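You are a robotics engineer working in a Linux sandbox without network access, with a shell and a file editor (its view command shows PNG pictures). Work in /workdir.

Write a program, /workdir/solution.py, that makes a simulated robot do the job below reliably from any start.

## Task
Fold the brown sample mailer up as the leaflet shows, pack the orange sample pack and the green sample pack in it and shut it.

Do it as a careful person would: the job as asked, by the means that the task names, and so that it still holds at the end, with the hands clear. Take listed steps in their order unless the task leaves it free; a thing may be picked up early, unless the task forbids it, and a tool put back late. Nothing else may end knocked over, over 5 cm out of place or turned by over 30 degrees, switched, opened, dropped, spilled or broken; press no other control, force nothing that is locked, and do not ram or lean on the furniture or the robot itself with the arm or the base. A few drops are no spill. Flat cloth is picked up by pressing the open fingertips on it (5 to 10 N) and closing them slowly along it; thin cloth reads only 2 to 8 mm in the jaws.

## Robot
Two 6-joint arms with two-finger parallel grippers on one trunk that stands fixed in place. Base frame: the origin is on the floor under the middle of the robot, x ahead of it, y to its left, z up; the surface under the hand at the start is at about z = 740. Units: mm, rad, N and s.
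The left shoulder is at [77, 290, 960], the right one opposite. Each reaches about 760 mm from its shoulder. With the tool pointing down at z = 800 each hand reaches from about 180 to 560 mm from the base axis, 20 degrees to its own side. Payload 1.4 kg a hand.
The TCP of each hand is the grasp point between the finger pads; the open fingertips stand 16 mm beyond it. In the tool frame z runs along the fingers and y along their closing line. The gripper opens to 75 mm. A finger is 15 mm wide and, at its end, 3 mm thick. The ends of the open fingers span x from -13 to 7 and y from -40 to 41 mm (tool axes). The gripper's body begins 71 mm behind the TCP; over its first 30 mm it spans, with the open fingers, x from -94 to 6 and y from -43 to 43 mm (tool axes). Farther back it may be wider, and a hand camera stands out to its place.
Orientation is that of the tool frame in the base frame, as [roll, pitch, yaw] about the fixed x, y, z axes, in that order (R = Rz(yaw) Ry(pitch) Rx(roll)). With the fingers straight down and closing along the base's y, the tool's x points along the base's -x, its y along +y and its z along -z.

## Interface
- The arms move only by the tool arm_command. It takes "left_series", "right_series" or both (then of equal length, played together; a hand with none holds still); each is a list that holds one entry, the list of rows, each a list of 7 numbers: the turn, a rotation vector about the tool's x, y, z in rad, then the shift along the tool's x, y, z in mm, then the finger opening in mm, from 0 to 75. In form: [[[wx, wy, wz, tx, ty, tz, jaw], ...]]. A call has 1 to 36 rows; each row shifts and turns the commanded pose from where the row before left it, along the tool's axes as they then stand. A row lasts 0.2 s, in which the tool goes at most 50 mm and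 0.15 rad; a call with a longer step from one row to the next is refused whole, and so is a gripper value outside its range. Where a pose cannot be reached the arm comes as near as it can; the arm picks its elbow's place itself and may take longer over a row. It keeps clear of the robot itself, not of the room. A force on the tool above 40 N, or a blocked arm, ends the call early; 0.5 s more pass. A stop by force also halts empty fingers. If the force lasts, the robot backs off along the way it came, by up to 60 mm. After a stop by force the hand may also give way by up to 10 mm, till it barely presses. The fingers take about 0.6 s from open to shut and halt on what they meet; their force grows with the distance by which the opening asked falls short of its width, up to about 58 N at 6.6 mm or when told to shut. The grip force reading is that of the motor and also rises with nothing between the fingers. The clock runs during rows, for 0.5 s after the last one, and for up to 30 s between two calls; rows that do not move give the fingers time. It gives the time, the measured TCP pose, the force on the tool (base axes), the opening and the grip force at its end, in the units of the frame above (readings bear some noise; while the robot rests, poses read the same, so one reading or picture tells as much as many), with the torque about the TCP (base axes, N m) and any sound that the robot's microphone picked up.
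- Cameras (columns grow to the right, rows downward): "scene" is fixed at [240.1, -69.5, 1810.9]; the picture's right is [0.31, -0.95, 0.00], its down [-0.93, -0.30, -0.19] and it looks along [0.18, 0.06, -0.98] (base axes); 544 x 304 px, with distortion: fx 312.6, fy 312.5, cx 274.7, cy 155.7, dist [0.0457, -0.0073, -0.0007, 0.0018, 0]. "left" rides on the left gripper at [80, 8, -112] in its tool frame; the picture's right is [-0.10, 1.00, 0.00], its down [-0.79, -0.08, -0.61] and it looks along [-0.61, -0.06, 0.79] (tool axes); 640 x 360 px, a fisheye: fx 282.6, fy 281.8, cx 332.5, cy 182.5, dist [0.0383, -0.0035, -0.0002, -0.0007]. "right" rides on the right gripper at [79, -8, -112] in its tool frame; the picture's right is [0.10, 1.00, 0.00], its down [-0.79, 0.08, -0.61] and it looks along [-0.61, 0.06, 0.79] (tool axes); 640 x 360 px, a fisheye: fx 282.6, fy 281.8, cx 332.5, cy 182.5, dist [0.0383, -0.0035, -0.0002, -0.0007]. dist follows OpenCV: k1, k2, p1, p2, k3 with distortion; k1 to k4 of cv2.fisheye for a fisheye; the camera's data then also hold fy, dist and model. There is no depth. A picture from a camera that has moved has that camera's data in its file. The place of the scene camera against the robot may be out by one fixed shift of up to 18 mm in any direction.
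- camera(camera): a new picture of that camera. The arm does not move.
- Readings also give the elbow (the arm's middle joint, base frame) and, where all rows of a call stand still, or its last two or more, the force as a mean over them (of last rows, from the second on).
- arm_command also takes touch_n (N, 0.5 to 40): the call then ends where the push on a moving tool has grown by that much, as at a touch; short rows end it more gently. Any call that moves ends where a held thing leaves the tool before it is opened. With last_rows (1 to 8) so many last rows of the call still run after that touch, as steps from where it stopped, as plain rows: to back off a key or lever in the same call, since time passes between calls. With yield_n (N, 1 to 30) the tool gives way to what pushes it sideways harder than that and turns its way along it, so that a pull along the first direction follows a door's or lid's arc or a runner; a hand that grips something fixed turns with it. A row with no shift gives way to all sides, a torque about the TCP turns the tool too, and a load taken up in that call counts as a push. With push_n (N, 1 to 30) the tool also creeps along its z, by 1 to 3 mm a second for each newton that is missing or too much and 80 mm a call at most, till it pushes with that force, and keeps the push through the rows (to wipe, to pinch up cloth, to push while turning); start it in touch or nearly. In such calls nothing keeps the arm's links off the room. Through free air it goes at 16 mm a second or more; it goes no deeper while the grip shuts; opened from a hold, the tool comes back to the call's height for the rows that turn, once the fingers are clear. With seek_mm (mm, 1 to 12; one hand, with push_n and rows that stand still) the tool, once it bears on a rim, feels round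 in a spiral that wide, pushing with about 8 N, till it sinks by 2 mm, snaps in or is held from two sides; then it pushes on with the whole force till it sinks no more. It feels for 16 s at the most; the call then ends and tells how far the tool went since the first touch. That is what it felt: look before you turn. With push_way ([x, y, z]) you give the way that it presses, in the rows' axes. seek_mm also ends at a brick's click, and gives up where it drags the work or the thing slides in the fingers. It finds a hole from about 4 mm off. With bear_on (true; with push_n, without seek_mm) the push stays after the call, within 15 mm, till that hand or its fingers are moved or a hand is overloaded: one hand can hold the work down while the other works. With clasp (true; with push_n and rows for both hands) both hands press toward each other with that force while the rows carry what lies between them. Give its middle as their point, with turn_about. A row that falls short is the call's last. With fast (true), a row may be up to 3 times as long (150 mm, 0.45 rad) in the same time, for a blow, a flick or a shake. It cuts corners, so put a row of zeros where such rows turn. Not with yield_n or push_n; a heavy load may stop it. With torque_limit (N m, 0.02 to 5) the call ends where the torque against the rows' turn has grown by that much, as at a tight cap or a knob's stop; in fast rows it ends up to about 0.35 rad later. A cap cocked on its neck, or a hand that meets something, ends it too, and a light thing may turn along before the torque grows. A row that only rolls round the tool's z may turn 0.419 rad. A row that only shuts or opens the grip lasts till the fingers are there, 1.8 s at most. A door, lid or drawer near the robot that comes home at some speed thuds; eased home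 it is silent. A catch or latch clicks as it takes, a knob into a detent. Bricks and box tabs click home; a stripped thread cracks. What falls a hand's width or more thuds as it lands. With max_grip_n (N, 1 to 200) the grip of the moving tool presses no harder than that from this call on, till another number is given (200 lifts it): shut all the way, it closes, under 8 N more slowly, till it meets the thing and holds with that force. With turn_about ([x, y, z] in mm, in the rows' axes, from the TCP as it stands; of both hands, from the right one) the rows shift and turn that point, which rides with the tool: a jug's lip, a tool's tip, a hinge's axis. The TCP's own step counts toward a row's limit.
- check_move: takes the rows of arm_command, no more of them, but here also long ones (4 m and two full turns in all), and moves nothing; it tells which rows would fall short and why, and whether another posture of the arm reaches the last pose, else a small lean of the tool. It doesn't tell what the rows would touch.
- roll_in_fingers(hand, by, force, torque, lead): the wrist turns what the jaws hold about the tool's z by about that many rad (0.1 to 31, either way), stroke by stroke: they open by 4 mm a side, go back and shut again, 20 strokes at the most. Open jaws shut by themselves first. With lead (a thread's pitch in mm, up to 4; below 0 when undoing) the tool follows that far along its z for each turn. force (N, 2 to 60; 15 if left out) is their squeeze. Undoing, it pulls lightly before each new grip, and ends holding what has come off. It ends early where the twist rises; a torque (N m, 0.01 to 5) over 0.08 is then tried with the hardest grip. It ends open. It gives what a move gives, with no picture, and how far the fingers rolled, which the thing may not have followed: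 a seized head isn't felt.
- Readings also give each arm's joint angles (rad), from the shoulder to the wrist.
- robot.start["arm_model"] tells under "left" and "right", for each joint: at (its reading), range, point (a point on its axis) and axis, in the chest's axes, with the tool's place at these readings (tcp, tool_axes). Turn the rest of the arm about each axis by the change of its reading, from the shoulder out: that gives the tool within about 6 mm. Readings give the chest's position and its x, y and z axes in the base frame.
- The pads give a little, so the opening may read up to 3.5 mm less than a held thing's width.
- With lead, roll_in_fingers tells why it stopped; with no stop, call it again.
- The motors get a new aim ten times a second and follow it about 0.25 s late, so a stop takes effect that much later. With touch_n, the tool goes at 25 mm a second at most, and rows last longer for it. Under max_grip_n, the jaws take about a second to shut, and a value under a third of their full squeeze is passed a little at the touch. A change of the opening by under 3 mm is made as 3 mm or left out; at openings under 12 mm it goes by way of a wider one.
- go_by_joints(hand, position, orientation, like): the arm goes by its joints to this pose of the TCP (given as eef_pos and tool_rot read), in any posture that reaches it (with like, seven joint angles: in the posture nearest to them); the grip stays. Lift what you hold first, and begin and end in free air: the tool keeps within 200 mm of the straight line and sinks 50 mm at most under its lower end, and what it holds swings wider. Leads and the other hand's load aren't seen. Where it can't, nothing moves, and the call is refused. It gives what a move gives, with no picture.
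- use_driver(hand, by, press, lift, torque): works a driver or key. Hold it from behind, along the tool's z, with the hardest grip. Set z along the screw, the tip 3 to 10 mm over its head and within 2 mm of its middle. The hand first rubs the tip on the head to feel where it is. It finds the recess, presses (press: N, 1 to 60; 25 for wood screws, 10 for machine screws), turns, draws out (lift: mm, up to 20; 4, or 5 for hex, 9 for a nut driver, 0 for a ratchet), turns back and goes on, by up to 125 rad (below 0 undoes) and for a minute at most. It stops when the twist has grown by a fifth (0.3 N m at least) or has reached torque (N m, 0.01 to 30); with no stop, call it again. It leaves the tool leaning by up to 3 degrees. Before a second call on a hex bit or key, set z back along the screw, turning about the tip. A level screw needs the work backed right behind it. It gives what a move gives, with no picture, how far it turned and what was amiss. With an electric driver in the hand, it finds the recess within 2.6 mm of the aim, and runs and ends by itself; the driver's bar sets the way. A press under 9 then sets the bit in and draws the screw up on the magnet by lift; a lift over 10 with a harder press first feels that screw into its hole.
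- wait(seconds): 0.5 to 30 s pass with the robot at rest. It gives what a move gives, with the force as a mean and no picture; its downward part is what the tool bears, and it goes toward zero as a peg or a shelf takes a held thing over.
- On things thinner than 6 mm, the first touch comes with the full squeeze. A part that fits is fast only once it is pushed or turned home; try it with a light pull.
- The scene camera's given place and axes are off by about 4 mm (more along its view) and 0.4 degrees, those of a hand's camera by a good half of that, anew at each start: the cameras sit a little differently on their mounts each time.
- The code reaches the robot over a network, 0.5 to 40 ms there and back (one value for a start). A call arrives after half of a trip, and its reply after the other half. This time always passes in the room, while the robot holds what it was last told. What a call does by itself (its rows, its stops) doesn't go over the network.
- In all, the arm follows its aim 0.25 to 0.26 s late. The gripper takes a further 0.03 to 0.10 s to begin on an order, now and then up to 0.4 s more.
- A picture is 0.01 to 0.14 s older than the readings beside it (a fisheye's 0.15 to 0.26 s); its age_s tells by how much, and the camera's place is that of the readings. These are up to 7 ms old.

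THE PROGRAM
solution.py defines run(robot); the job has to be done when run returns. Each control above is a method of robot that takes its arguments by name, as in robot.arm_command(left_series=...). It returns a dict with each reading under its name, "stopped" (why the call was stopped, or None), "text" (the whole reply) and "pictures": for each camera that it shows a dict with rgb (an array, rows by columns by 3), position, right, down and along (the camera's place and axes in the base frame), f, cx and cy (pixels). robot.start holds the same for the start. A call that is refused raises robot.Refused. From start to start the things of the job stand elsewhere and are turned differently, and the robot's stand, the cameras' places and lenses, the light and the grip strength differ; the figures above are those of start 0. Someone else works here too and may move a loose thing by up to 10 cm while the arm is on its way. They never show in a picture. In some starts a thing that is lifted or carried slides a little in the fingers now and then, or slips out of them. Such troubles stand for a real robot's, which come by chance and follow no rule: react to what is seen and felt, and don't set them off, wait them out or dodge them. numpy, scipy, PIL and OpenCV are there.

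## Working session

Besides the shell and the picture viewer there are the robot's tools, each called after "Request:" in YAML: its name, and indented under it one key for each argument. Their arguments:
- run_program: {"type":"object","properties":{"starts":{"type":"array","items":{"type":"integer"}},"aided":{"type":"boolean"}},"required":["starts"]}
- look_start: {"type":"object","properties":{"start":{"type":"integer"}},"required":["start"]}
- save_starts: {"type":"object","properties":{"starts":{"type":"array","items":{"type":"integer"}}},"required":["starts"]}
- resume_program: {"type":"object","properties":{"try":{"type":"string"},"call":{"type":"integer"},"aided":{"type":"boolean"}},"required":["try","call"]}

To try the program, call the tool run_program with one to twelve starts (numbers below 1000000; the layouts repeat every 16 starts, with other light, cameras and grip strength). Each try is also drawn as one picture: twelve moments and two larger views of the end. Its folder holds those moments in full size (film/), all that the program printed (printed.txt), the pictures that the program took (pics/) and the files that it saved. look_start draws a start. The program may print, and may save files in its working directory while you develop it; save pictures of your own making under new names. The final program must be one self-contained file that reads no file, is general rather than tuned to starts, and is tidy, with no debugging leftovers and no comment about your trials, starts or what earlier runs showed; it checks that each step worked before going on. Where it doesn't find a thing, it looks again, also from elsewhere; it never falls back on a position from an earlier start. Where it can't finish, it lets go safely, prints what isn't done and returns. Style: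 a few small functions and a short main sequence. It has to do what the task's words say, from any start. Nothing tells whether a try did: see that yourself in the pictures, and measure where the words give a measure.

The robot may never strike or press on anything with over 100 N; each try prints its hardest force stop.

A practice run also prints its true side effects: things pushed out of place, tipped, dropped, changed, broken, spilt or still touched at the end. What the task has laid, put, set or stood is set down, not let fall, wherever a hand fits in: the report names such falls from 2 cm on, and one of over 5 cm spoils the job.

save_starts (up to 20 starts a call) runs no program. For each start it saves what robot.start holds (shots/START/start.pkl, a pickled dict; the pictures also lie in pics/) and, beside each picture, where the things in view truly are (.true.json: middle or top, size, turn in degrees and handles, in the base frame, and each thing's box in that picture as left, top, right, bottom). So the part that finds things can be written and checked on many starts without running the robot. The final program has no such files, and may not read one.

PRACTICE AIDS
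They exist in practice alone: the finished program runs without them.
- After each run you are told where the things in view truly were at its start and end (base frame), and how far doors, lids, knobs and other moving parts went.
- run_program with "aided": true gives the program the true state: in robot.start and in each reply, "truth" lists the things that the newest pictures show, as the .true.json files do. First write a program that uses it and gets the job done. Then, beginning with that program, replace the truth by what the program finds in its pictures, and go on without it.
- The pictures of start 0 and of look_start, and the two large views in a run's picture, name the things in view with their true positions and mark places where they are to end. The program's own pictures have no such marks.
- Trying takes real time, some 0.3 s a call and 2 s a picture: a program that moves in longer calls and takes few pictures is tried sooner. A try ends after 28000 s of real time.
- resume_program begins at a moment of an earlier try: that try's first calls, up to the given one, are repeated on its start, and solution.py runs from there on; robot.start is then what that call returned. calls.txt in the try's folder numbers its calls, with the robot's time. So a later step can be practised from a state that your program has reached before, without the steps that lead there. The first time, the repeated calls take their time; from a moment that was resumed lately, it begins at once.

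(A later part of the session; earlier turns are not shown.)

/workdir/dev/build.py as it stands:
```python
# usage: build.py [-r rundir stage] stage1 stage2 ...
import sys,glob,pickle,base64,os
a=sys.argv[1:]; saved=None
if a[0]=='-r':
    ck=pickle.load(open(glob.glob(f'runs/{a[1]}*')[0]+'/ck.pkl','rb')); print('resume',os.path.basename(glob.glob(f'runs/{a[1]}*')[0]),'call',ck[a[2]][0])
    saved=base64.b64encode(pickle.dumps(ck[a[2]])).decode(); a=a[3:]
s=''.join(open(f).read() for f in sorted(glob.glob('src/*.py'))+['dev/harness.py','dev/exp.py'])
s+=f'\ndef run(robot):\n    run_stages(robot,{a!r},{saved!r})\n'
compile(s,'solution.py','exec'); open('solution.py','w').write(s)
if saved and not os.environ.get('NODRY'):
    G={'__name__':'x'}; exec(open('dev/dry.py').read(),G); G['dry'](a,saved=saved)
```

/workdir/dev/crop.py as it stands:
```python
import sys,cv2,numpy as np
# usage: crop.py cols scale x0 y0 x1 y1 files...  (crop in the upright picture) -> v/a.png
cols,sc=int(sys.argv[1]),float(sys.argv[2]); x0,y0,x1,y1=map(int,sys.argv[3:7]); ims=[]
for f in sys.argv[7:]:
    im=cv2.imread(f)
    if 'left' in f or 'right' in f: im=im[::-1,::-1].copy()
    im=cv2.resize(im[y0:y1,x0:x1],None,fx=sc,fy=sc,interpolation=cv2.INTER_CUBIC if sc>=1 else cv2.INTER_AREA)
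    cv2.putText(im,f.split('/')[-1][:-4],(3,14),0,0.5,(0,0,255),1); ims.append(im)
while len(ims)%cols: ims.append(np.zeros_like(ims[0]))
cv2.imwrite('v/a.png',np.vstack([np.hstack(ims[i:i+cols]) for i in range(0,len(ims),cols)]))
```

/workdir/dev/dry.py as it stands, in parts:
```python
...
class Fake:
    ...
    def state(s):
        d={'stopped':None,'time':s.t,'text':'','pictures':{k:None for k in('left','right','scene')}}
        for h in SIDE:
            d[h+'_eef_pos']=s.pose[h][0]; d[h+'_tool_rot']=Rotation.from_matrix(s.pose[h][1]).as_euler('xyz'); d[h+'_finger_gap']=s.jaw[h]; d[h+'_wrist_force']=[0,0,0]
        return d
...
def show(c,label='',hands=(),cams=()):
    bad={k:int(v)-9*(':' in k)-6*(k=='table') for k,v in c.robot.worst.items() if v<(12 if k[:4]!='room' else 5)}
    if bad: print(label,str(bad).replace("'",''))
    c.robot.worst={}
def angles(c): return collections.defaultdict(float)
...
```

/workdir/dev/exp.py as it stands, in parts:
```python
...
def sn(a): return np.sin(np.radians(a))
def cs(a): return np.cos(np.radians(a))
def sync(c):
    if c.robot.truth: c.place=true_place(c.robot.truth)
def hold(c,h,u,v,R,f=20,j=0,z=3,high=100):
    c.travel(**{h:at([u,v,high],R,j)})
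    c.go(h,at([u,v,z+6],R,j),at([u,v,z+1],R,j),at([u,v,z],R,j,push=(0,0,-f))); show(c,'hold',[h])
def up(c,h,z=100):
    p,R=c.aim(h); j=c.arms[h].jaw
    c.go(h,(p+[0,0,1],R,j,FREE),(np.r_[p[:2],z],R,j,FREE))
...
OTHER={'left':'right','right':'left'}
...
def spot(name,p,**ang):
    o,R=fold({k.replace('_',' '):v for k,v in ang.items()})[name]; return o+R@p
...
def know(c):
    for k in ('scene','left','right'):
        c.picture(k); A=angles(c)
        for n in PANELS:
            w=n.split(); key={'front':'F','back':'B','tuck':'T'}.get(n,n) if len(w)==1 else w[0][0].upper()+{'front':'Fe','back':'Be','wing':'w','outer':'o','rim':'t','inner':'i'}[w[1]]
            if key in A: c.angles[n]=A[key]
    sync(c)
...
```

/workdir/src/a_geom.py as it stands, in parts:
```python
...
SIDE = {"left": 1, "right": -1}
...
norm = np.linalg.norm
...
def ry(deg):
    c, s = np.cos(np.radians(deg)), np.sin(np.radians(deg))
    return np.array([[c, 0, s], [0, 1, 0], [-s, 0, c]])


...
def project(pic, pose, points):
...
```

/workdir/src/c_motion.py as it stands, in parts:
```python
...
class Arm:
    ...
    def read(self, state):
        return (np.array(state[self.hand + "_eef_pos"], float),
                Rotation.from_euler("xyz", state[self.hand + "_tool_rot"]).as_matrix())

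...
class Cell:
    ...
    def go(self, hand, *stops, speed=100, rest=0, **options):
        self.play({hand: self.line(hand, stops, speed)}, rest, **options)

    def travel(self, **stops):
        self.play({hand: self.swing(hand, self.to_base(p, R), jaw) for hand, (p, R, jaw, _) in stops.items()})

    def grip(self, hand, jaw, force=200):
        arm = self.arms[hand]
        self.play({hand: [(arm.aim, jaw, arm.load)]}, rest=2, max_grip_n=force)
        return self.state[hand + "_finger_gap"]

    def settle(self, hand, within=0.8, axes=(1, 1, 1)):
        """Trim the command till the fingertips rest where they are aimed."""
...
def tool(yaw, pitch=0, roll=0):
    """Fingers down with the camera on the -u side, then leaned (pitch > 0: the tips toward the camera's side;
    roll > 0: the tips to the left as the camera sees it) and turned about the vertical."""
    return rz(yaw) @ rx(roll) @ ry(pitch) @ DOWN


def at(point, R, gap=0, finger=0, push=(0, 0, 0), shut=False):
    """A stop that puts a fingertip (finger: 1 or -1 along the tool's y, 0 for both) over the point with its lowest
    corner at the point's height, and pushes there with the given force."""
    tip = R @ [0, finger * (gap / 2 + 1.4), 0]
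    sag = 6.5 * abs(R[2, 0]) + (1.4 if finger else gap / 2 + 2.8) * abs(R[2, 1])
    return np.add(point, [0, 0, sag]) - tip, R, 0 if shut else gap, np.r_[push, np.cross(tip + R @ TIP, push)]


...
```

Request:
resume_program:
  try: "036_start15"
  call: 160
  aided: true

```text
start 15: the program ran to its end; ended at 312 s after 40 calls; force stops 0; side effects: none; picture: runs/037_start15/film.png
truly, at the start (base frame, mm): brown sample mailer middle [391.0, 93.0, 741.0], turned -108.0 degrees; orange sample pack middle [458.0, 483.0, 749.0], turned 11.0 degrees; brown sample mailer inside top [394.0, 92.0, 743.0], turned -108.0 degrees; green sample pack middle [363.0, -279.0, 749.0], turned 155.0 degrees; brown sample mailer right inner wall middle [331.0, -96.0, 741.0], turned to 0.0 degrees (shut 90.0, open 0.0); brown sample mailer right wall top middle [341.0, -64.0, 741.0], turned to 0.0 degrees (shut 90.0, open 0.0); brown sample mailer right outer wall middle [352.0, -31.0, 741.0], turned to 0.0 degrees (shut 90.0, open 0.0); brown sample mailer left front ear middle [340.0, 238.0, 741.0], turned to -0.0 degrees (shut 90.0, open 0.0); brown sample mailer right front ear middle [266.0, 4.0, 741.0], turned to -0.0 degrees (shut 90.0, open 0.0); brown sample mailer right back ear middle [441.0, -51.0, 741.0], turned to 0.0 degrees (shut 90.0, open 0.0); brown sample mailer left outer wall middle [430.0, 217.0, 741.0], turned to 0.0 degrees (shut 90.0, open 0.0); brown sample mailer front wall middle [302.0, 121.0, 741.0], turned to 0.0 degrees (shut 90.0, open 0.0); brown sample mailer left wall top middle [440.0, 251.0, 741.0], turned to 0.0 degrees (shut 90.0, open 0.0); brown sample mailer left inner wall middle [451.0, 283.0, 741.0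], turned to 0.0 degrees (shut 90.0, open 0.0); brown sample mailer right lid wing middle [534.0, -68.0, 741.0], turned to 0.0 degrees (shut 90.0, open 0.0); brown sample mailer left back ear middle [515.0, 183.0, 741.0], turned to 0.0 degrees (shut 90.0, open 0.0)
truly, at the end (base frame, mm): brown sample mailer middle [396.0, 14.0, 741.0], turned -88.0 degrees; orange sample pack middle [458.0, 483.0, 749.0], turned 11.0 degrees; brown sample mailer inside top [400.0, 14.0, 743.0], turned -88.0 degrees; green sample pack middle [363.0, -279.0, 749.0], turned 155.0 degrees; brown sample mailer left back ear middle [446.0, 123.0, 779.0], turned to 61.9 degrees (shut 90.0, open 0.0); brown sample mailer left outer wall middle [392.0, 144.0, 742.0], turned to 0.0 degrees (shut 90.0, open 0.0); brown sample mailer left front ear middle [344.0, 121.0, 778.0], turned to 61.5 degrees (shut 90.0, open 0.0); brown sample mailer left wall top middle [391.0, 179.0, 742.0], turned to -0.3 degrees (shut 90.0, open 0.0); brown sample mailer left inner wall middle [390.0, 212.0, 750.0], turned to 16.1 degrees (shut 90.0, open 0.0); brown sample mailer right front ear middle [349.0, -97.0, 778.0], turned to 57.4 degrees (shut 90.0, open 0.0); brown sample mailer right back ear middle [451.0, -92.0, 779.0], turned to 62.5 degrees (shut 90.0, open 0.0); brown sample mailer left lid wing middle [501.0, 127.0, 856.0], turned to 9.3 degrees (shut 90.0, open 0.0); brown sample mailer right lid wing middle [510.0, -93.0, 855.0], turned to 1.2 degrees (shut 90.0, open 0.0); brown sample mailer right outer wall middle [400.0, -115.0, 747.0], turned to 10.0 degrees (shut 90.0, open 0.0); brown sample mailer right wall top middle [401.0, -150.0, 753.0], turned to 0.9 degrees (shut 90.0, open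 0.0); brown sample mailer back wall middle [471.0, 16.0, 770.0], turned to 64.5 degrees (shut 90.0, open 0.0)
truly, parts that move: brown sample mailer right inner wall turns from 90 (shut) to 0 (open) degrees: 0 at the start, 0 to 32.6 on the way, 17.8 at the end; brown sample mailer right wall top turns from 90 (shut) to 0 (open) degrees: 0 at the start, 0 to 9.1 on the way, 0.9 at the end; brown sample mailer right outer wall turns from 90 (shut) to 0 (open) degrees: 0 at the start, -0.1 to 80.3 on the way, 10 at the end; brown sample mailer left front ear turns from 90 (shut) to 0 (open) degrees: -0 at the start, -0 to 68.5 on the way, 61.5 at the end; brown sample mailer right front ear turns from 90 (shut) to 0 (open) degrees: -0 at the start, -0 to 84.4 on the way, 57.4 at the end; brown sample mailer right back ear turns from 90 (shut) to 0 (open) degrees: 0 at the start, 0 to 83.8 on the way, 62.5 at the end; brown sample mailer left outer wall turns from 90 (shut) to 0 (open) degrees: 0 at the start, 0 to 2.2 on the way, 0 at the end; brown sample mailer front wall turns from 90 (shut) to 0 (open) degrees: 0 at the start, 0 to 92.4 on the way, 69.9 at the end
ls(c,'left') call 160 t 274.0
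[-49.4 111.2  66.4] [ 54.5 111.2  67.2] [ 20.1 111.2  53. ]
167 over: L[ 20.1 111.4 81.9] e[ 0.4 0.2 -0. ] f[-1 1 1] g66/0 |box [-0.1 -0.1 0.1] z0 t0| Lt=-1 Li=16 Ro=36 Rt=1 Ri=18 B=57 LFe=68 RFe=67 LBe=68 lid=3 Lw=11
169 on: L[ 20.1 111.4 71.9] e[ 0.4 0.2 -2. ] f[-5 2 8] g66/0 |box [-0.1 -0.1 0.1] z1 t0| Lt=-1 Li=16 Ro=36 Rt=1 Ri=18 B=58 LFe=68 RFe=67 LBe=68 lid=3 Lw=11
171 drawn: L[-11.9 112.2 59.3] e[ 2.7 1. -0.5] f[2 0 6] g66/0 |box [-0. 0.1 -0. ] z1 t0| Lt=-1 Li=16 Rt=1 Ri=18 F=61 B=89 LFe=68 LBe=68 lid=1 Rw=1
173 0.5: L[ -1.7 118.2 52.2] e[ 5.2 7. -5.1] f[2 1 9] g49/0 |box [-0. 0.1 -0. ] z1 t0| Lt=-1 Li=16 Rt=1 Ri=18 F=80 B=66 LFe=61 RFe=67 LBe=65 Lw=9 Rw=1
175 1: L[ -3.4 119.7 46.3] e[-3.4 8.6 -6.7] f[3 0 7] g35/0 |box [-3.4 -2.6 1.7] z4 t2| Lo=2 Li=16 Rt=1 Ri=18 F=91 B=65 LFe=56 RFe=65 LBe=62 RBe=62 Lw=9
177 in: L[ -2.3 104.3 42.7] e[ -2.3 13.4 -10.3] f[0 3 7] g29/0 |box [ 1.5 -8. 5.6] z1 t0| Li=16 Rt=1 Ri=18 F=92 B=64 LFe=62 RFe=65 LBe=62 lid=3 Lw=9
178 after rails(c,'left'): |box [ 1.5 -8. 5.6] z1 t0| Li=16 Rt=1 Ri=18 F=92 B=64 LFe=62 RFe=65 LBe=62 lid=3 Lw=9
== roll(c,'right') call 178 t 293.0
181 up: R[ 0.5 -101.3 115.9] e[ 3.5 -0.3 0.4] f[-3 -2 0] g0/40 |box [ 0. -0. 0.] z1 t0| Li=16 F=92 B=64 LFe=62 RFe=65 LBe=62 RBe=62 Lw=9 Rw=1
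183 120: R[ -1.6 -87.5 103.8] e[ 1.4 -1. 2.2] f[-3 -1 0] g35/0 |box [ 0. -0. 0.] z1 t0| Li=16 F=92 B=64 LFe=62 RFe=65 LBe=62 RBe=62 Lw=9 Rw=1
185 150: R[ -0.2 -80. 85.4] e[ 2.8 -2. 2.5] f[-2 -2 1] g52/0 |box [ 0. -0.1 -0. ] z1 t0| Li=16 Rt=1 F=92 LFe=62 RFe=65 LBe=62 RBe=62 Lw=9 Rw=1
187 180: R[ 0.2 -76.7 62.8] e[ 3.2 -1.9 1.8] f[-4 -3 1] g58/0 |box [ 0. -0. 0.] z1 t0| Li=16 Rt=1 F=92 B=64 LFe=63 RFe=65 LBe=62 RBe=62 Lw=9
189 210: R[ -0.6 -78.8 41.3] e[ 2.4 -2.1 0.9] f[-2 -3 1] g52/0 |box [ 0. -0. 0.] z1 t0| Li=16 Rt=1 F=92 B=64 LFe=63 RFe=65 LBe=62 RBe=62 Lw=9
191 240: R[ 1.2 -84.1 28. ] e[4.2 0.4 1.9] f[-3 -2 1] g36/0 |box [ 0. -0.1 -0. ] z1 t0| Li=16 Rt=1 Ri=18 F=92 LFe=63 RFe=65 LBe=62 RBe=62 Lw=9
193 270: R[ 0.2 -94.5 23.7] e[3.2 1.4 2.2] f[-3 -1 0] g13/0 |box [ 0. -0.1 -0. ] z1 t0| Li=16 Rt=1 Ri=18 F=92 LFe=63 RFe=65 LBe=62 RBe=62 Lw=9
195 squeezed: R[ -1.8 -97.7 22.2] e[ 1.2 -1.8 0.7] f[1 1 1] g0/42 |box [ 0. -0.1 -0. ] z1 t0| Li=16 Rt=1 Ri=18 F=92 LFe=63 RFe=65 LBe=62 RBe=62 Lw=9
199 done: |box [-1.6 -2.2 0.3] z0 t0| Li=16 Ro=10 B=64 LFe=61 RFe=57 LBe=61 RBe=62 Lw=9 Rw=1
200 after roll(c,'right'): |box [-1.6 -2.2 0.3] z0 t0| Li=16 Ro=10 B=64 LFe=61 RFe=57 LBe=61 RBe=62 Lw=9 Rw=1
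```

```bash
cd /workdir && ls runs/037_start15/pics/*.png | xargs -n1 basename | tr '\n' ' '; python3 dev/crop.py 3 0.9 80 0 560 360 $(ls runs/037_start15/pics/*.png | sed -n '3,11p')
```

```text
199_scene.png 200_left.png 201_right.png 205_left.png 207_left.png 209_left.png 211_left.png 214_left.png 216_left.png 220_right.png 222_right.png 224_right.png 226_right.png 228_right.png 231_right.png 233_right.png 235_right.png 238_right.png 239_left.png 
```

View /workdir/v/a.png

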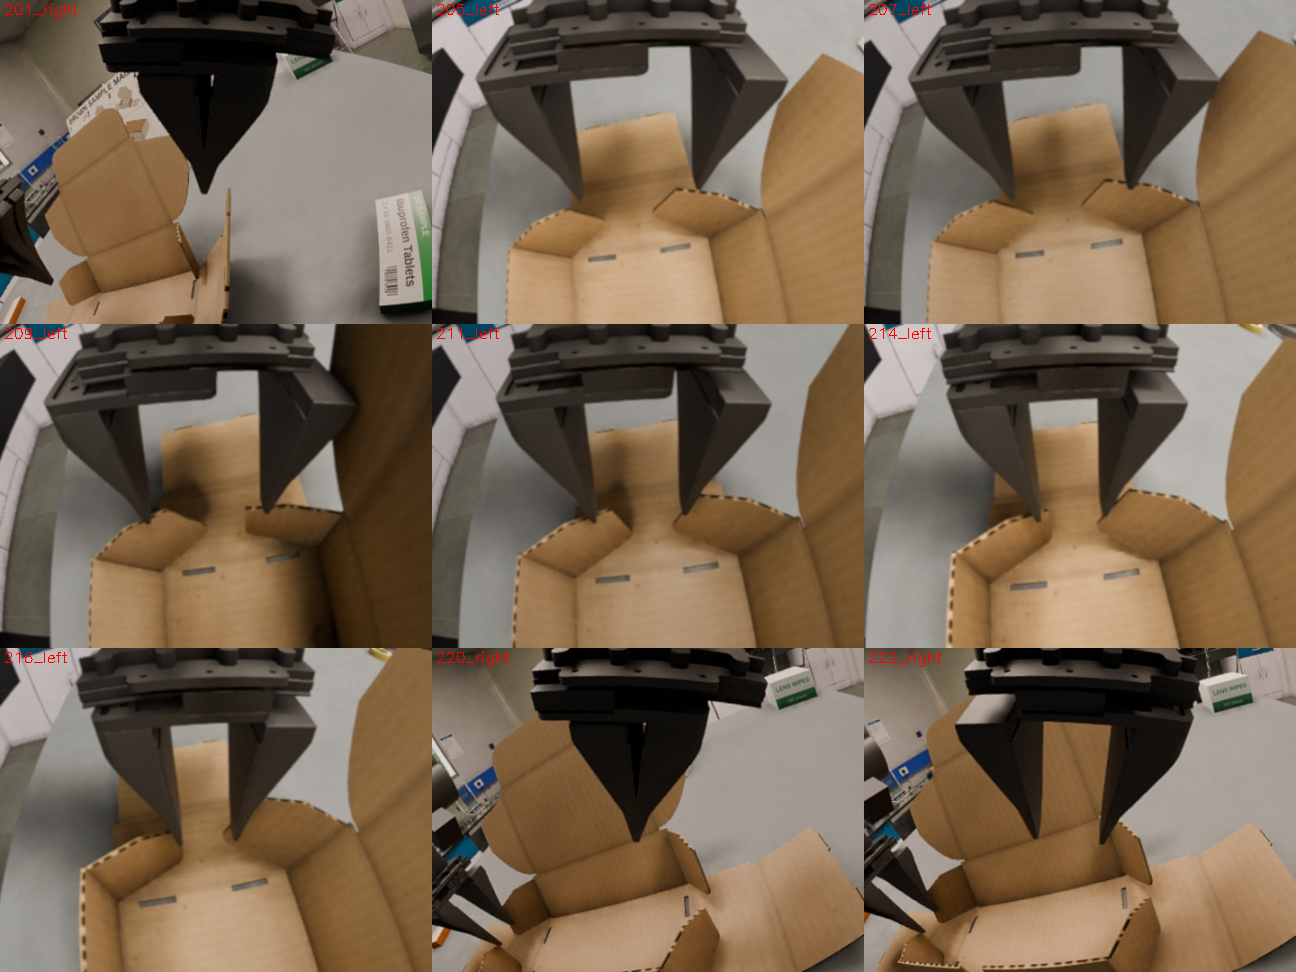

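```bash
cd /workdir && cat >> dev/exp.py <<'E'
def rails(c,h):
    s=SIDE[h]; R=tool(88*s,52); know(c)
    c.travel(**{h:at([-60,190*s,150],tool(-60*s),75)}); c.travel(**{h:at([-40,150*s,130],R,75)})
    c.go(h,at([0,50*s,95],R,75),at([0,50*s,76],R,75)); c.settle(h,1.0); show(c,'over',[h],[h])
    c.go(h,at([0,50*s,65],R,75),at([0,50*s,65],R,75,0,(0,0,-5)),speed=30); show(c,'on',[h],[h])
    for j,v,z in ((58,46,63),(42,41,60),(30,36,57),(20,33,54)):
        c.go(h,at([0,v*s,z],R,j,0,(0,0,-8)),speed=10); show(c,j,[h],[h])
def roll(c,h):
    s=SIDE[h]; know(c); print(c.angles[h+' outer']); T=lambda r:tool(0,-22,-r*s); u=-3
    c.go(h,at([u,245*s,130],T(40)),at([u,245*s,35],T(45))); show(c,'beside',[h],[h])
    c.go(h,*[at([u,s*(101+112*cs(a)),112*sn(a)],T(48-a/5)) for a in range(15,91,5)],speed=80); show(c,'up',[h],[h])
    for a in range(105,256,30):
        st=[]
        for b in (a,a+15):
            v,z=93+47*cs(b)-5*max(0,-sn(b)),66+47*sn(b); r=30-(b-90)/6
            st.append(at([u,s*v,z],T(r),(101-v)/cs(r),-s))
        c.go(h,*st,speed=50); show(c,a+15,[h],[h])
        if norm(c.state[h+'_wrist_force'])>25: return
    c.grip(h,0,15); show(c,'squeezed',[h],[h]); c.grip(h,30); up(c,h,110); show(c,'done',[],[h,OTHER[h]])
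E
python3 dev/build.py -r 036 "crease_side(c,'right')" "rails(c,'left')" "roll(c,'right')" 2>&1 | tail -8
```

```text
Traceback (most recent call last):
  File "/workdir/dev/build.py", line 11, in <module>
    G={'__name__':'x'}; exec(open('dev/dry.py').read(),G); G['dry'](a,saved=saved)
                                                           ~~~~~~~~^^^^^^^^^^^^^^^
  File "<string>", line 51, in dry
  File "<string>", line 1, in <module>
  File "<string>", line 158, in roll
KeyError: 'right outer'
```

Request:
resume_program:
  try: "036_start15"
  call: 160
  aided: true

```text
start 15: the program ran to its end; ended at 306 s after 38 calls; force stops 0; side effects: sample mailer right side is still touched; sample mailer right inner is still touched; sample mailer left front ear is still touched; sample mailer left back ear is still touched; picture: runs/038_start15/film.png
truly, at the start (base frame, mm): brown sample mailer middle [391.0, 93.0, 741.0], turned -108.0 degrees; orange sample pack middle [458.0, 483.0, 749.0], turned 11.0 degrees; brown sample mailer inside top [394.0, 92.0, 743.0], turned -108.0 degrees; green sample pack middle [363.0, -279.0, 749.0], turned 155.0 degrees; brown sample mailer right inner wall middle [331.0, -96.0, 741.0], turned to 0.0 degrees (shut 90.0, open 0.0); brown sample mailer right wall top middle [341.0, -64.0, 741.0], turned to 0.0 degrees (shut 90.0, open 0.0); brown sample mailer right outer wall middle [352.0, -31.0, 741.0], turned to 0.0 degrees (shut 90.0, open 0.0); brown sample mailer left front ear middle [340.0, 238.0, 741.0], turned to -0.0 degrees (shut 90.0, open 0.0); brown sample mailer right front ear middle [266.0, 4.0, 741.0], turned to -0.0 degrees (shut 90.0, open 0.0); brown sample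 mailer right back ear middle [441.0, -51.0, 741.0], turned to 0.0 degrees (shut 90.0, open 0.0); brown sample mailer left outer wall middle [430.0, 217.0, 741.0], turned to 0.0 degrees (shut 90.0, open 0.0); brown sample mailer front wall middle [302.0, 121.0, 741.0], turned to 0.0 degrees (shut 90.0, open 0.0); brown sample mailer left wall top middle [440.0, 251.0, 741.0], turned to 0.0 degrees (shut 90.0, open 0.0); brown sample mailer left inner wall middle [451.0, 283.0, 741.0], turned to 0.0 degrees (shut 90.0, open 0.0); brown sample mailer right lid wing middle [534.0, -68.0, 741.0], turned to 0.0 degrees (shut 90.0, open 0.0); brown sample mailer left back ear middle [515.0, 183.0, 741.0], turned to 0.0 degrees (shut 90.0, open 0.0)
truly, at the end (base frame, mm): brown sample mailer middle [396.0, 8.0, 741.0], turned -93.0 degrees; orange sample pack middle [458.0, 483.0, 749.0], turned 11.0 degrees; brown sample mailer inside top [400.0, 8.0, 743.0], turned -93.0 degrees; green sample pack middle [363.0, -279.0, 749.0], turned 155.0 degrees; brown sample mailer right inner wall middle [393.0, -60.0, 799.0], turned to 105.9 degrees (shut 90.0, open 0.0); brown sample mailer right wall top middle [392.0, -89.0, 808.0], turned to 6.8 degrees (shut 90.0, open 0.0); brown sample mailer right outer wall middle [392.0, -90.0, 773.0], turned to 90.6 degrees (shut 90.0, open 0.0); brown sample mailer right front ear middle [358.0, -82.0, 771.0], turned to 96.6 degrees (shut 90.0, open 0.0); brown sample mailer left front ear middle [367.0, 111.0, 771.0], turned to 76.8 degrees (shut 90.0, open 0.0); brown sample mailer right back ear middle [443.0, -89.0, 781.0], turned to 90.5 degrees (shut 90.0, open 0.0); brown sample mailer left back ear middle [455.0, 113.0,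 780.0], turned to 62.2 degrees (shut 90.0, open 0.0); brown sample mailer left outer wall middle [402.0, 138.0, 742.0], turned to 0.8 degrees (shut 90.0, open 0.0); brown sample mailer front wall middle [335.0, 11.0, 773.0], turned to 91.3 degrees (shut 90.0, open 0.0); brown sample mailer back wall middle [472.0, 5.0, 770.0], turned to 62.3 degrees (shut 90.0, open 0.0); brown sample mailer left wall top middle [404.0, 173.0, 742.0], turned to -1.1 degrees (shut 90.0, open 0.0); brown sample mailer left lid wing middle [513.0, 113.0, 855.0], turned to 11.3 degrees (shut 90.0, open 0.0)
truly, parts that move: brown sample mailer right inner wall turns from 90 (shut) to 0 (open) degrees: 0 at the start, 0 to 106 on the way, 105.9 at the end; brown sample mailer right wall top turns from 90 (shut) to 0 (open) degrees: 0 at the start, 0 to 14.9 on the way, 6.8 at the end; brown sample mailer right outer wall turns from 90 (shut) to 0 (open) degrees: 0 at the start, 0 to 90.6 on the way, 90.6 at the end; brown sample mailer left front ear turns from 90 (shut) to 0 (open) degrees: -0 at the start, -0 to 80.9 on the way, 76.8 at the end; brown sample mailer right front ear turns from 90 (shut) to 0 (open) degrees: -0 at the start, -0 to 96.6 on the way, 96.6 at the end; brown sample mailer right back ear turns from 90 (shut) to 0 (open) degrees: 0 at the start, 0 to 92 on the way, 90.5 at the end; brown sample mailer left outer wall turns from 90 (shut) to 0 (open) degrees: 0 at the start, 0 to 2.7 on the way, 0.8 at the end; brown sample mailer front wall turns from 90 (shut) to 0 (open) degrees: 0 at the start, 0 to 91.3 on the way, 91.3 at the end
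== rails(c,'left') call 160 t 274.0
169 over: L[ 0.5 50.3 80.6] e[ 0.5 0.3 -0.5] f[ 4 -1 -2] g75/0 |box [0. 0. 0.] z0 t0| Lt=-1 Ro=36 Rt=1 Ri=18 F=61 B=57 LFe=68 RFe=67 LBe=68 lid=3 Lw=11
171 on: L[-1.7 50.4 69.6] e[-1.7 0.4 -0.5] f[-5 3 10] g75/0 |box [ 7. -6.6 1.8] z1 t0| Lt=-1 Li=16 Rt=1 Ri=18 F=61 B=61 LFe=68 RFe=67 LBe=63 lid=3 Lw=11
173 58: L[-1.8 48.5 66.5] e[-1.8 2.5 -1.6] f[-5 5 14] g58/0 |box [ 7.6 -8.3 2.2] z0 t0| Lt=-1 Li=16 Rt=1 Ri=18 F=67 B=67 LFe=69 RFe=67 LBe=63 lid=3 Lw=11
175 42: L[-1.9 44.9 63.9] e[-1.9 3.9 -1.2] f[ 1 7 15] g42/0 |box [ 7. -9.6 1.8] z0 t0| Lt=-1 Li=16 Rt=1 Ri=18 F=73 B=71 LFe=73 RFe=67 LBe=64 lid=3 Lw=11
177 30: L[-1.6 39.6 61.6] e[-1.6 3.6 -0.5] f[ 0 7 18] g29/0 |box [ 5.6 -12.9 1.2] z0 t0| Lt=-1 Rt=1 Ri=18 F=78 B=74 LFe=76 RFe=67 LBe=66 lid=3 Lw=11 Rw=1
179 20: L[ 1.3 36.1 55.7] e[ 1.3 3.1 -3.4] f[ 3 2 11] g20/0 |box [ 0.5 -16.2 0.4] z0 t0| Lt=-1 Li=16 Rt=1 Ri=18 F=88 B=67 LFe=78 LBe=66 lid=3 Lw=11 Rw=1
180 after rails(c,'left'): |box [ 0.5 -16.2 0.4] z0 t0| Lt=-1 Li=16 Rt=1 Ri=18 F=88 B=67 LFe=78 LBe=66 lid=3 Lw=11 Rw=1
== roll(c,'right') call 180 t 291.9
36.4
185 beside: R[ -4. -247.7 39.9] e[-1. -2.7 1.2] f[1 1 1] g0/41 |box [-0. -0. -0.] z0 t0| Li=16 Ro=13 Rt=1 Ri=18 F=88 B=66 LFe=78 RFe=72 LBe=66 lid=3 Lw=11
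187 up: R[ 1.4 -103.6 115.5] e[ 4.4 -2.6 -0. ] f[-4 -1 0] g0/41 |box [-0. 0.5 1.2] z5 t3| Lo=2 Lt=-1 Ro=75 Rt=4 Ri=23 F=89 B=62 LFe=80 RFe=88 LBe=65 RBe=82 Rw=1
189 120: R[ 0.9 -88.6 101.8] e[ 3.9 -2.1 0.2] f[-3 -3 1] g35/0 |box [-0.3 -0. 1.1] z1 t0| Lt=-1 Ro=90 Rt=7 Ri=29 F=90 B=62 LFe=77 RFe=89 LBe=62 RBe=90 Rw=1
191 150: R[ 0.8 -79.1 84.4] e[ 3.8 -1.2 1.5] f[-3 -3 2] g52/0 |box [-0.5 -0. 0.9] z0 t0| Lt=-1 Ro=90 Rt=14 Ri=48 F=91 B=62 LFe=76 RFe=90 LBe=62 RBe=92 Rw=1
193 180: R[ 0.8 -74.9 64.4] e[ 3.8 -0.1 3.4] f[-2 -3 2] g56/0 |box [-0.5 -0. 0.9] z0 t0| Lt=-1 Ro=90 Rt=14 Ri=75 F=91 B=62 LFe=76 RFe=90 LBe=62 RBe=92 Lw=11
195 210: R[ 1.5 -74.7 49. ] e[4.5 2. 8.6] f[-6 -7 18] g52/1 |box [-0.5 -0. 0.9] z0 t0| Lt=-1 Ro=90 Rt=10 Ri=98 F=91 B=62 LFe=76 RFe=90 LBe=62 RBe=91 Lw=11
197 240: R[ -0.3 -77.1 41.6] e[ 2.7 7.4 15.5] f[ -8 -12 35] g48/56 |box [-0.5 -0. 0.9] z0 t0| Lt=-1 Ro=90 Rt=6 Ri=106 F=91 B=62 LFe=76 RFe=94 LBe=62 RBe=90 Lw=11
198 after roll(c,'right'): |box [-0.3 -0. 1.1] z0 t0| Lt=-1 Ro=90 Rt=6 Ri=105 F=91 B=62 LFe=76 RFe=96 LBe=62 RBe=90 Lw=11
```

```bash
cd /workdir && python3 dev/crop.py 3 0.9 80 0 560 300 $(ls runs/038_start15/pics/*.png | sed -n '4,9p'); python3 - <<'E'
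import cv2,glob,numpy as np
f=sorted(glob.glob('/workdir/runs/038_start15/pics/*right.png'))
a=cv2.imread('/workdir/v/a.png')
b=[cv2.resize(cv2.imread(x)[::-1,::-1][160:360,0:260].copy(),(432,332),interpolation=cv2.INTER_CUBIC) for x in (f[1],f[3],f[5])]
cv2.imwrite('/workdir/v/a.png',np.vstack([a,np.hstack(b)]))
E
```

```text
(no output)
```

View /workdir/v/a.png

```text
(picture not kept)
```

```bash
cd /workdir && cat dev/load.py; python3 - <<'E'
exec(open('dev/load.py').read())
P=pickle.load(open('runs/037_start15/pics.pkl','rb')); Q=pickle.load(open('runs/036_start15/pics.pkl','rb'))
ims=[]
for p in ([x for x in P if x['cam']=='left'][1],[x for x in Q if x['cam']=='left'][0]):
    d,arms,st=pickle.loads(p['cell']); g=st['left_finger_gap']; m=arms['left']['mount']
    xs=np.arange(-100,20,.25); zs=np.arange(-80,25,.25); Z,X=np.meshgrid(zs,xs,indexing='ij')
    uv=project(p['pic'],m,np.stack([X,0*X-g/2,Z],-1)).astype(np.float32)
    im=cv2.remap(p['pic']['rgb'],uv[...,0],uv[...,1],cv2.INTER_CUBIC); im=np.uint8(255*(im/255.)**0.6)[...,::-1].copy()
    for x in range(-100,20,10):
        for z in range(-80,25,10): cv2.circle(im,((x+100)*4,(z+80)*4),2 if x and z else 3,(0,0,255) if x and z else (255,0,0),-1)
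    ims.append(im)
cv2.imwrite('v/a.png',np.hstack(ims))
E
```

```text
import glob,sys,json
for _f in sorted(glob.glob('/workdir/src/*.py'))+['/workdir/dev/harness.py']: exec(compile(open(_f).read(),_f,'exec'))
```

View /workdir/v/a.png

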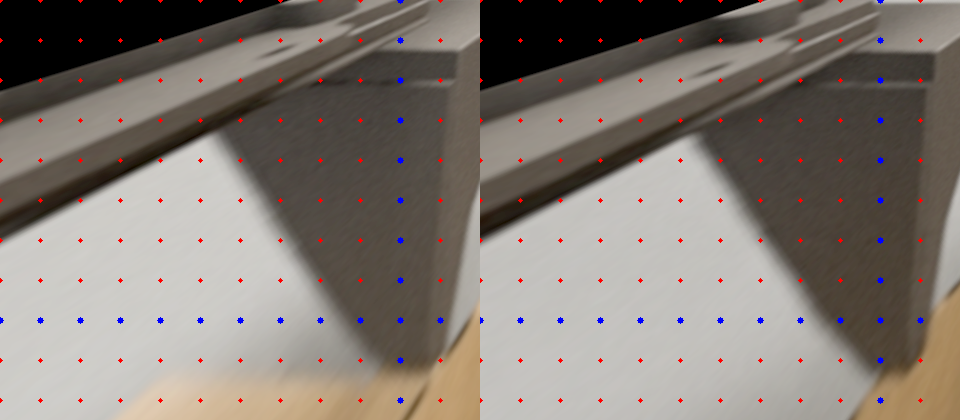

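```bash
cd /workdir && cat >> dev/exp.py <<'E'
def ears(c,h):
    s=SIDE[h]; R=tool(-75*s,-50); c.travel(**{h:at([-30,170*s,110],R)}); hold(c,OTHER[h],0,-50*s,tool(80*s,-35),18); sync(c)
    for wall,k in (('front',-1),('back',1)):
        name=h+' '+wall+' ear'; P=lambda e,r: spot(name,[k*78,s*(94.8+r),-4],**{wall:69,name:e})
        c.go(h,at(P(-10,85)+[0,0,25],R),at(P(-25,75)+[0,0,15],R),at(P(-30,30),R))
        c.go(h,*[at(P(e,30+max(0,e-60)*0.21),R) for e in range(-20,151,10)],speed=70); show(c,150,[h],[h])
        c.go(h,*[at(P(e,48),R) for e in range(130,49,-20)],at(P(40,90)+[0,0,20],R)); c.angles[name]=70
    show(c,'out',[],[h]); up(c,h)
def roll_path(s,bs,u=-3):
    st=[]
    for b in bs:
        v,z=93+47*cs(b)-5*max(0,-sn(b)),66+47*sn(b); r=30-(b-90)/6
        st.append(at([u,s*v,z],tool(0,-22,-r*s),(101-v)/cs(r),-s))
    return st
def half(c,h):
    s=SIDE[h]; sync(c); T=lambda r:tool(0,-22,-r*s); u=-3
    c.travel(**{h:at([u,245*s,70],T(40))})
    c.go(h,at([u,243*s,3],T(40)),at([u,213*s,3],T(40)),speed=60)
    c.go(h,*[at([u,s*(101+112*cs(a)),112*sn(a)],T(40-a/9)) for a in range(5,91,5)],speed=80)
    c.go(h,*roll_path(s,range(105,181,15)),speed=50); show(c,'half',[h],[h]); up(c,OTHER[h]); show(c,'alone',[h],[h])
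def rails(c,h):
    s=SIDE[h]; R=tool(88*s,50); sync(c)
    c.travel(**{h:at([-60,190*s,150],tool(-60*s),75)}); c.travel(**{h:at([-40,150*s,130],R,75)})
    c.go(h,at([0,82*s,95],R,75),at([0,82*s,76],R,75)); c.settle(h,1.0); show(c,'over',[h],[h])
    c.go(h,at([0,82*s,64],R,75),at([0,82*s,64],R,75,0,(0,0,-5)),speed=30); show(c,'on',[h],[h])
    for j,v,z in ((60,77,61),(47,72,57),(38,68,54)):
        c.go(h,at([0,v*s,z],R,j,0,(0,0,-8)),speed=10); show(c,j,[h],[h])
def finish(c,h):
    s=SIDE[h]; sync(c)
    for a in range(195,256,30):
        c.go(h,*roll_path(s,(a,a+15)),speed=50); show(c,a+15,[h],[h])
        if norm(c.state[h+'_wrist_force'])>25: return
    c.grip(h,0,15); show(c,'squeezed',[h],[h])
E
python3 dev/build.py -r 034 front1 "ears(c,'left')" "up(c,'right')" "ears(c,'right')" "half(c,'right')" "rails(c,'left')" "finish(c,'right')" 2>&1 | tail -18
```

```text
resume 034_start15 call 118
150 {lfin:left front ear: -3}
150 {lbody:left wing: -9, lfin:left back ear: -4, lfin:left wing: -6}
150 {rfin:right front ear: -4}
150 {rbody:right wing: -9, rfin:right back ear: -4, rfin:right wing: -6}
on {lfin:left front ear: -2, lfin:left back ear: -2}
60 {lfin:left front ear: -3, lfin:left back ear: -4}
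47 {lfin:left front ear: -4, lfin:left back ear: -3}
38 {lfin:left front ear: -4, lfin:left back ear: -4}
240 {rfin:right front ear: 2}
270 {rfin:right front ear: 2}
time 81
```

```bash
cd /workdir && cat >> dev/exp.py <<'E'
def ears(c,h):
    s=SIDE[h]; R=tool(-80*s,-50); c.travel(**{h:at([-30,170*s,110],R)}); hold(c,OTHER[h],0,-50*s,tool(80*s,-35),18); sync(c)
    for wall,k in (('front',-1),('back',1)):
        name=h+' '+wall+' ear'; P=lambda e,r: spot(name,[k*np.interp(e,[0,70],[88,78]),s*(94.8+r),-4],**{wall:69,name:e})
        c.go(h,at(P(10,85)+[0,0,25],R),at(P(-22,75)+[0,0,10],R),at(P(-25,50),R))
        c.go(h,*[at(P(e,np.interp(e,[0,70,150],[47,30,49])),R) for e in range(-20,151,10)],speed=70); show(c,150,[h],[h])
        c.go(h,*[at(P(e,48),R) for e in range(130,49,-20)],at(P(40,90)+[0,0,20],R)); c.angles[name]=70
    show(c,'out',[],[h]); up(c,h)
E
python3 dev/build.py -r 034 front1 "ears(c,'left')" "up(c,'right')" "ears(c,'right')" "half(c,'right')" "rails(c,'left')" "finish(c,'right')" 2>&1 | head -5
```

```text
resume 034_start15 call 118
150 {lfin:left front ear: -3}
150 {lfin:left back ear: -3}
150 {rfin:right front ear: -3}
150 {rfin:right back ear: -3}
```

Request:
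resume_program:
  try: "034_start15"
  call: 118
  aided: true

```text
start 15: the program ran to its end; ended at 221 s after 9 calls; force stops 1, the hardest at 41 N; side effects: sample mailer is still touched; sample mailer left back ear is still touched; sample mailer left dust is still touched; picture: runs/039_start15/film.png
truly, at the start (base frame, mm): brown sample mailer middle [391.0, 93.0, 741.0], turned -108.0 degrees; orange sample pack middle [458.0, 483.0, 749.0], turned 11.0 degrees; brown sample mailer inside top [394.0, 92.0, 743.0], turned -108.0 degrees; green sample pack middle [363.0, -279.0, 749.0], turned 155.0 degrees; brown sample mailer right inner wall middle [331.0, -96.0, 741.0], turned to 0.0 degrees (shut 90.0, open 0.0); brown sample mailer right wall top middle [341.0, -64.0, 741.0], turned to 0.0 degrees (shut 90.0, open 0.0); brown sample mailer right outer wall middle [352.0, -31.0, 741.0], turned to 0.0 degrees (shut 90.0, open 0.0); brown sample mailer left front ear middle [340.0, 238.0, 741.0], turned to -0.0 degrees (shut 90.0, open 0.0); brown sample mailer right front ear middle [266.0, 4.0, 741.0], turned to -0.0 degrees (shut 90.0, open 0.0); brown sample mailer right back ear middle [441.0, -51.0, 741.0], turned to 0.0 degrees (shut 90.0, open 0.0); brown sample mailer left outer wall middle [430.0, 217.0, 741.0], turned to 0.0 degrees (shut 90.0, open 0.0); brown sample mailer front wall middle [302.0, 121.0, 741.0], turned to 0.0 degrees (shut 90.0, open 0.0); brown sample mailer left wall top middle [440.0, 251.0, 741.0], turned to 0.0 degrees (shut 90.0, open 0.0); brown sample mailer left inner wall middle [451.0, 283.0, 741.0], turned to 0.0 degrees (shut 90.0, open 0.0); brown sample mailer right lid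 wing middle [534.0, -68.0, 741.0], turned to 0.0 degrees (shut 90.0, open 0.0); brown sample mailer left back ear middle [515.0, 183.0, 741.0], turned to 0.0 degrees (shut 90.0, open 0.0)
truly, at the end (base frame, mm): brown sample mailer middle [409.0, 10.0, 741.0], turned -105.0 degrees; orange sample pack middle [458.0, 483.0, 749.0], turned 11.0 degrees; brown sample mailer inside top [413.0, 9.0, 743.0], turned -105.0 degrees; green sample pack middle [363.0, -279.0, 749.0], turned 155.0 degrees; brown sample mailer left back ear middle [472.0, 84.0, 777.0], turned to 103.3 degrees (shut 90.0, open 0.0); brown sample mailer left outer wall middle [443.0, 135.0, 742.0], turned to 0.2 degrees (shut 90.0, open 0.0); brown sample mailer left front ear middle [387.0, 124.0, 780.0], turned to 70.3 degrees (shut 90.0, open 0.0); brown sample mailer right outer wall middle [375.0, -116.0, 742.0], turned to 0.5 degrees (shut 90.0, open 0.0); brown sample mailer left wall top middle [452.0, 169.0, 742.0], turned to -1.1 degrees (shut 90.0, open 0.0); brown sample mailer right front ear middle [305.0, -89.0, 769.0], turned to -0.7 degrees (shut 90.0, open 0.0); brown sample mailer front wall middle [337.0, 29.0, 770.0], turned to 64.1 degrees (shut 90.0, open 0.0); brown sample mailer right back ear middle [443.0, -126.0, 771.0], turned to -1.0 degrees (shut 90.0, open 0.0); brown sample mailer back wall middle [475.0, -8.0, 772.0], turned to 78.1 degrees (shut 90.0, open 0.0); brown sample mailer left lid wing middle [487.0, 77.0, 866.0], turned to 95.1 degrees (shut 90.0, open 0.0); brown sample mailer left inner wall middle [461.0, 201.0, 750.0], turned to 16.0 degrees (shut 90.0, open 0.0); brown sample mailer right wall top middle [366.0, -149.0, 742.0], turned to 1.2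 degrees (shut 90.0, open 0.0)
truly, parts that move: brown sample mailer right inner wall turns from 90 (shut) to 0 (open) degrees: 0 at the start, -0.1 to 40.6 on the way, 16.7 at the end; brown sample mailer right wall top turns from 90 (shut) to 0 (open) degrees: 0 at the start, -0.2 to 2.7 on the way, 1.2 at the end; brown sample mailer right outer wall turns from 90 (shut) to 0 (open) degrees: 0 at the start, -0.1 to 2.6 on the way, 0.5 at the end; brown sample mailer left front ear turns from 90 (shut) to 0 (open) degrees: -0 at the start, -6.5 to 140.1 on the way, 70.3 at the end; brown sample mailer right front ear turns from 90 (shut) to 0 (open) degrees: -0 at the start, -6.5 to 1.4 on the way, -0.7 at the end; brown sample mailer right back ear turns from 90 (shut) to 0 (open) degrees: 0 at the start, -3.9 to 0 on the way, -1 at the end; brown sample mailer left outer wall turns from 90 (shut) to 0 (open) degrees: 0 at the start, -0.1 to 0.7 on the way, 0.2 at the end; brown sample mailer front wall turns from 90 (shut) to 0 (open) degrees: 0 at the start, 0 to 138.8 on the way, 64.1 at the end
== ears(c,'left') call 118 t 200.0
121 hold: R[ -6.9 -58. -0.3] e[-6.9 -8. -7. ] f[-2 -4 27] g0/41 |box [ 0.5 0.5 -0.3] z0 t0| Lt=-1 Li=16 Rt=1 Ri=16 F=69 B=67 RBe=-1
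124 150: L[-37.8 58.6 30.3] e[ 2.3 3.5 -2.1] f[1 0 2] g0/44 |box [0. 0. 0.] z0 t0| Lt=-1 Li=16 Rt=1 Ri=16 F=64 B=67 LFe=140 LBe=-1 RBe=-1
  [call 127 stopped: stopped in row 18 (right hand): the force on the tool passed its limit at 41 N (the readings are from after the stop); the commanded pose is now the measured one]
_stages
    eval(name if '(' in name else name+'(c)')
    ~~~~^^^^^^^^^^^^^^^^^^^^^^^^^^^^^^^^^^^^^
  File "<string>", line 1, in <module>
  File "solution.py", line 766, in ears
    c.go(h,*[at(P(e,np.interp(e,[0,70,150],[47,30,49])),R) for e in range(-20,151,10)],speed=70); show(c,150,[h],[h])
    ~~~~^^^^^^^^^^^^^^^^^^^^^^^^^^^^^^^^^^^^^^^^^^^^^^^^^^^^^^^^^^^^^^^^^^^^^^^^^^^^^^^^^^^^^^^^
  File "solution.py", line 411, in go
    self.play({hand: self.line(hand, stops, speed)}, rest, **options)
    ~~~~~~~~~^^^^^^^^^^^^^^^^^^^^^^^^^^^^^^^^^^^^^^^^^^^^^^^^^^^^^^^^
  File "solution.py", line 408, in play
    raise Failed("a move was stopped: %s" % (self.state["stopped"] or "out of reach"))
<run_path>.Failed: a move was stopped: stopped in row 18 (right hand): the force on the tool passed its limit at 41 N (the readings are from after the stop); the commanded pose is now the measured one
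```

```bash
cd /workdir && cat >> dev/exp.py <<'E'
def ears(c,h):
    s=SIDE[h]; R=tool(-75*s,-50); c.angles.update({'left wing':15,'lid':5,'back':70}); c.travel(**{h:at([-30,170*s,110],R)}); hold(c,OTHER[h],0,-50*s,tool(80*s,-35),18); sync(c)
    for wall,k in (('front',-1),('back',1)):
        name=h+' '+wall+' ear'
        P=lambda e,r,dz=0: at(spot(name,[k*np.interp(e,[0,70],[88,80]),s*(94.8+r),-4],**{wall:69,name:e})+[0,0,dz],ry(-np.interp(e,[-20,30],[0,18])*(k>0))@R)
        c.go(h,P(10,85,25),P(-22,75,10),P(-25,50))
        c.go(h,*[P(e,np.interp(e,[20,80,150],[47,35,48])) for e in range(-20,151,10)],speed=70); show(c,150,[h],[h])
        c.go(h,*[P(e,48) for e in range(130,49,-20)],P(40,90,20)); c.angles[name]=70
    show(c,'out',[],[h]); up(c,h)
def rails(c,h):
    s=SIDE[h]; R=tool(88*s,50); sync(c)
    c.travel(**{h:at([-60,190*s,150],tool(-60*s),75)}); c.travel(**{h:at([-40,150*s,130],R,75)})
    for k in (1,-1):
        N=lambda u,z,f=0: at([k*u,85*s,z],ry(9*k)@R,75,-s*k,(0,0,-f))
        c.go(h,N(48,85),N(48,72)); c.go(h,N(48,65,4),N(26,60,4),N(34,80),speed=40); show(c,'nudge',[h],[h])
    c.go(h,at([0,82*s,85],R,75),at([0,82*s,76],R,75)); sync(c); c.go(h,at([0,82*s,74],R,75)); c.settle(h,1.0); show(c,'over',[h],[h])
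    c.go(h,at([0,82*s,64],R,75),at([0,82*s,64],R,75,0,(0,0,-5)),speed=30); show(c,'on',[h],[h])
    for j,v,z in ((60,77,61),(47,72,57),(38,68,54)):
        c.go(h,at([0,v*s,z],R,j,0,(0,0,-8)),speed=10); show(c,j,[h],[h])
E
python3 dev/build.py -r 034 front1 "ears(c,'left')" "up(c,'right')" "ears(c,'right')" "half(c,'right')" "rails(c,'left')" "finish(c,'right')" 2>&1 | head -15
```

```text
resume 034_start15 call 118
150 {lfin:left front ear: -4}
150 {lfin:left back ear: -3, lfin:left wing: 2}
150 {rfin:right front ear: -4}
150 {rfin:right back ear: -3}
nudge {lfin:left back ear: -4}
nudge {lfin:left front ear: -3}
on {lfin:left front ear: -2, lfin:left back ear: -2}
60 {lfin:left front ear: -3, lfin:left back ear: -3}
47 {lfin:left front ear: -4, lfin:left back ear: -4}
38 {lfin:left front ear: -4, lfin:left back ear: -4}
240 {rfin:right front ear: 2}
270 {rfin:right front ear: 2}
time 87
```

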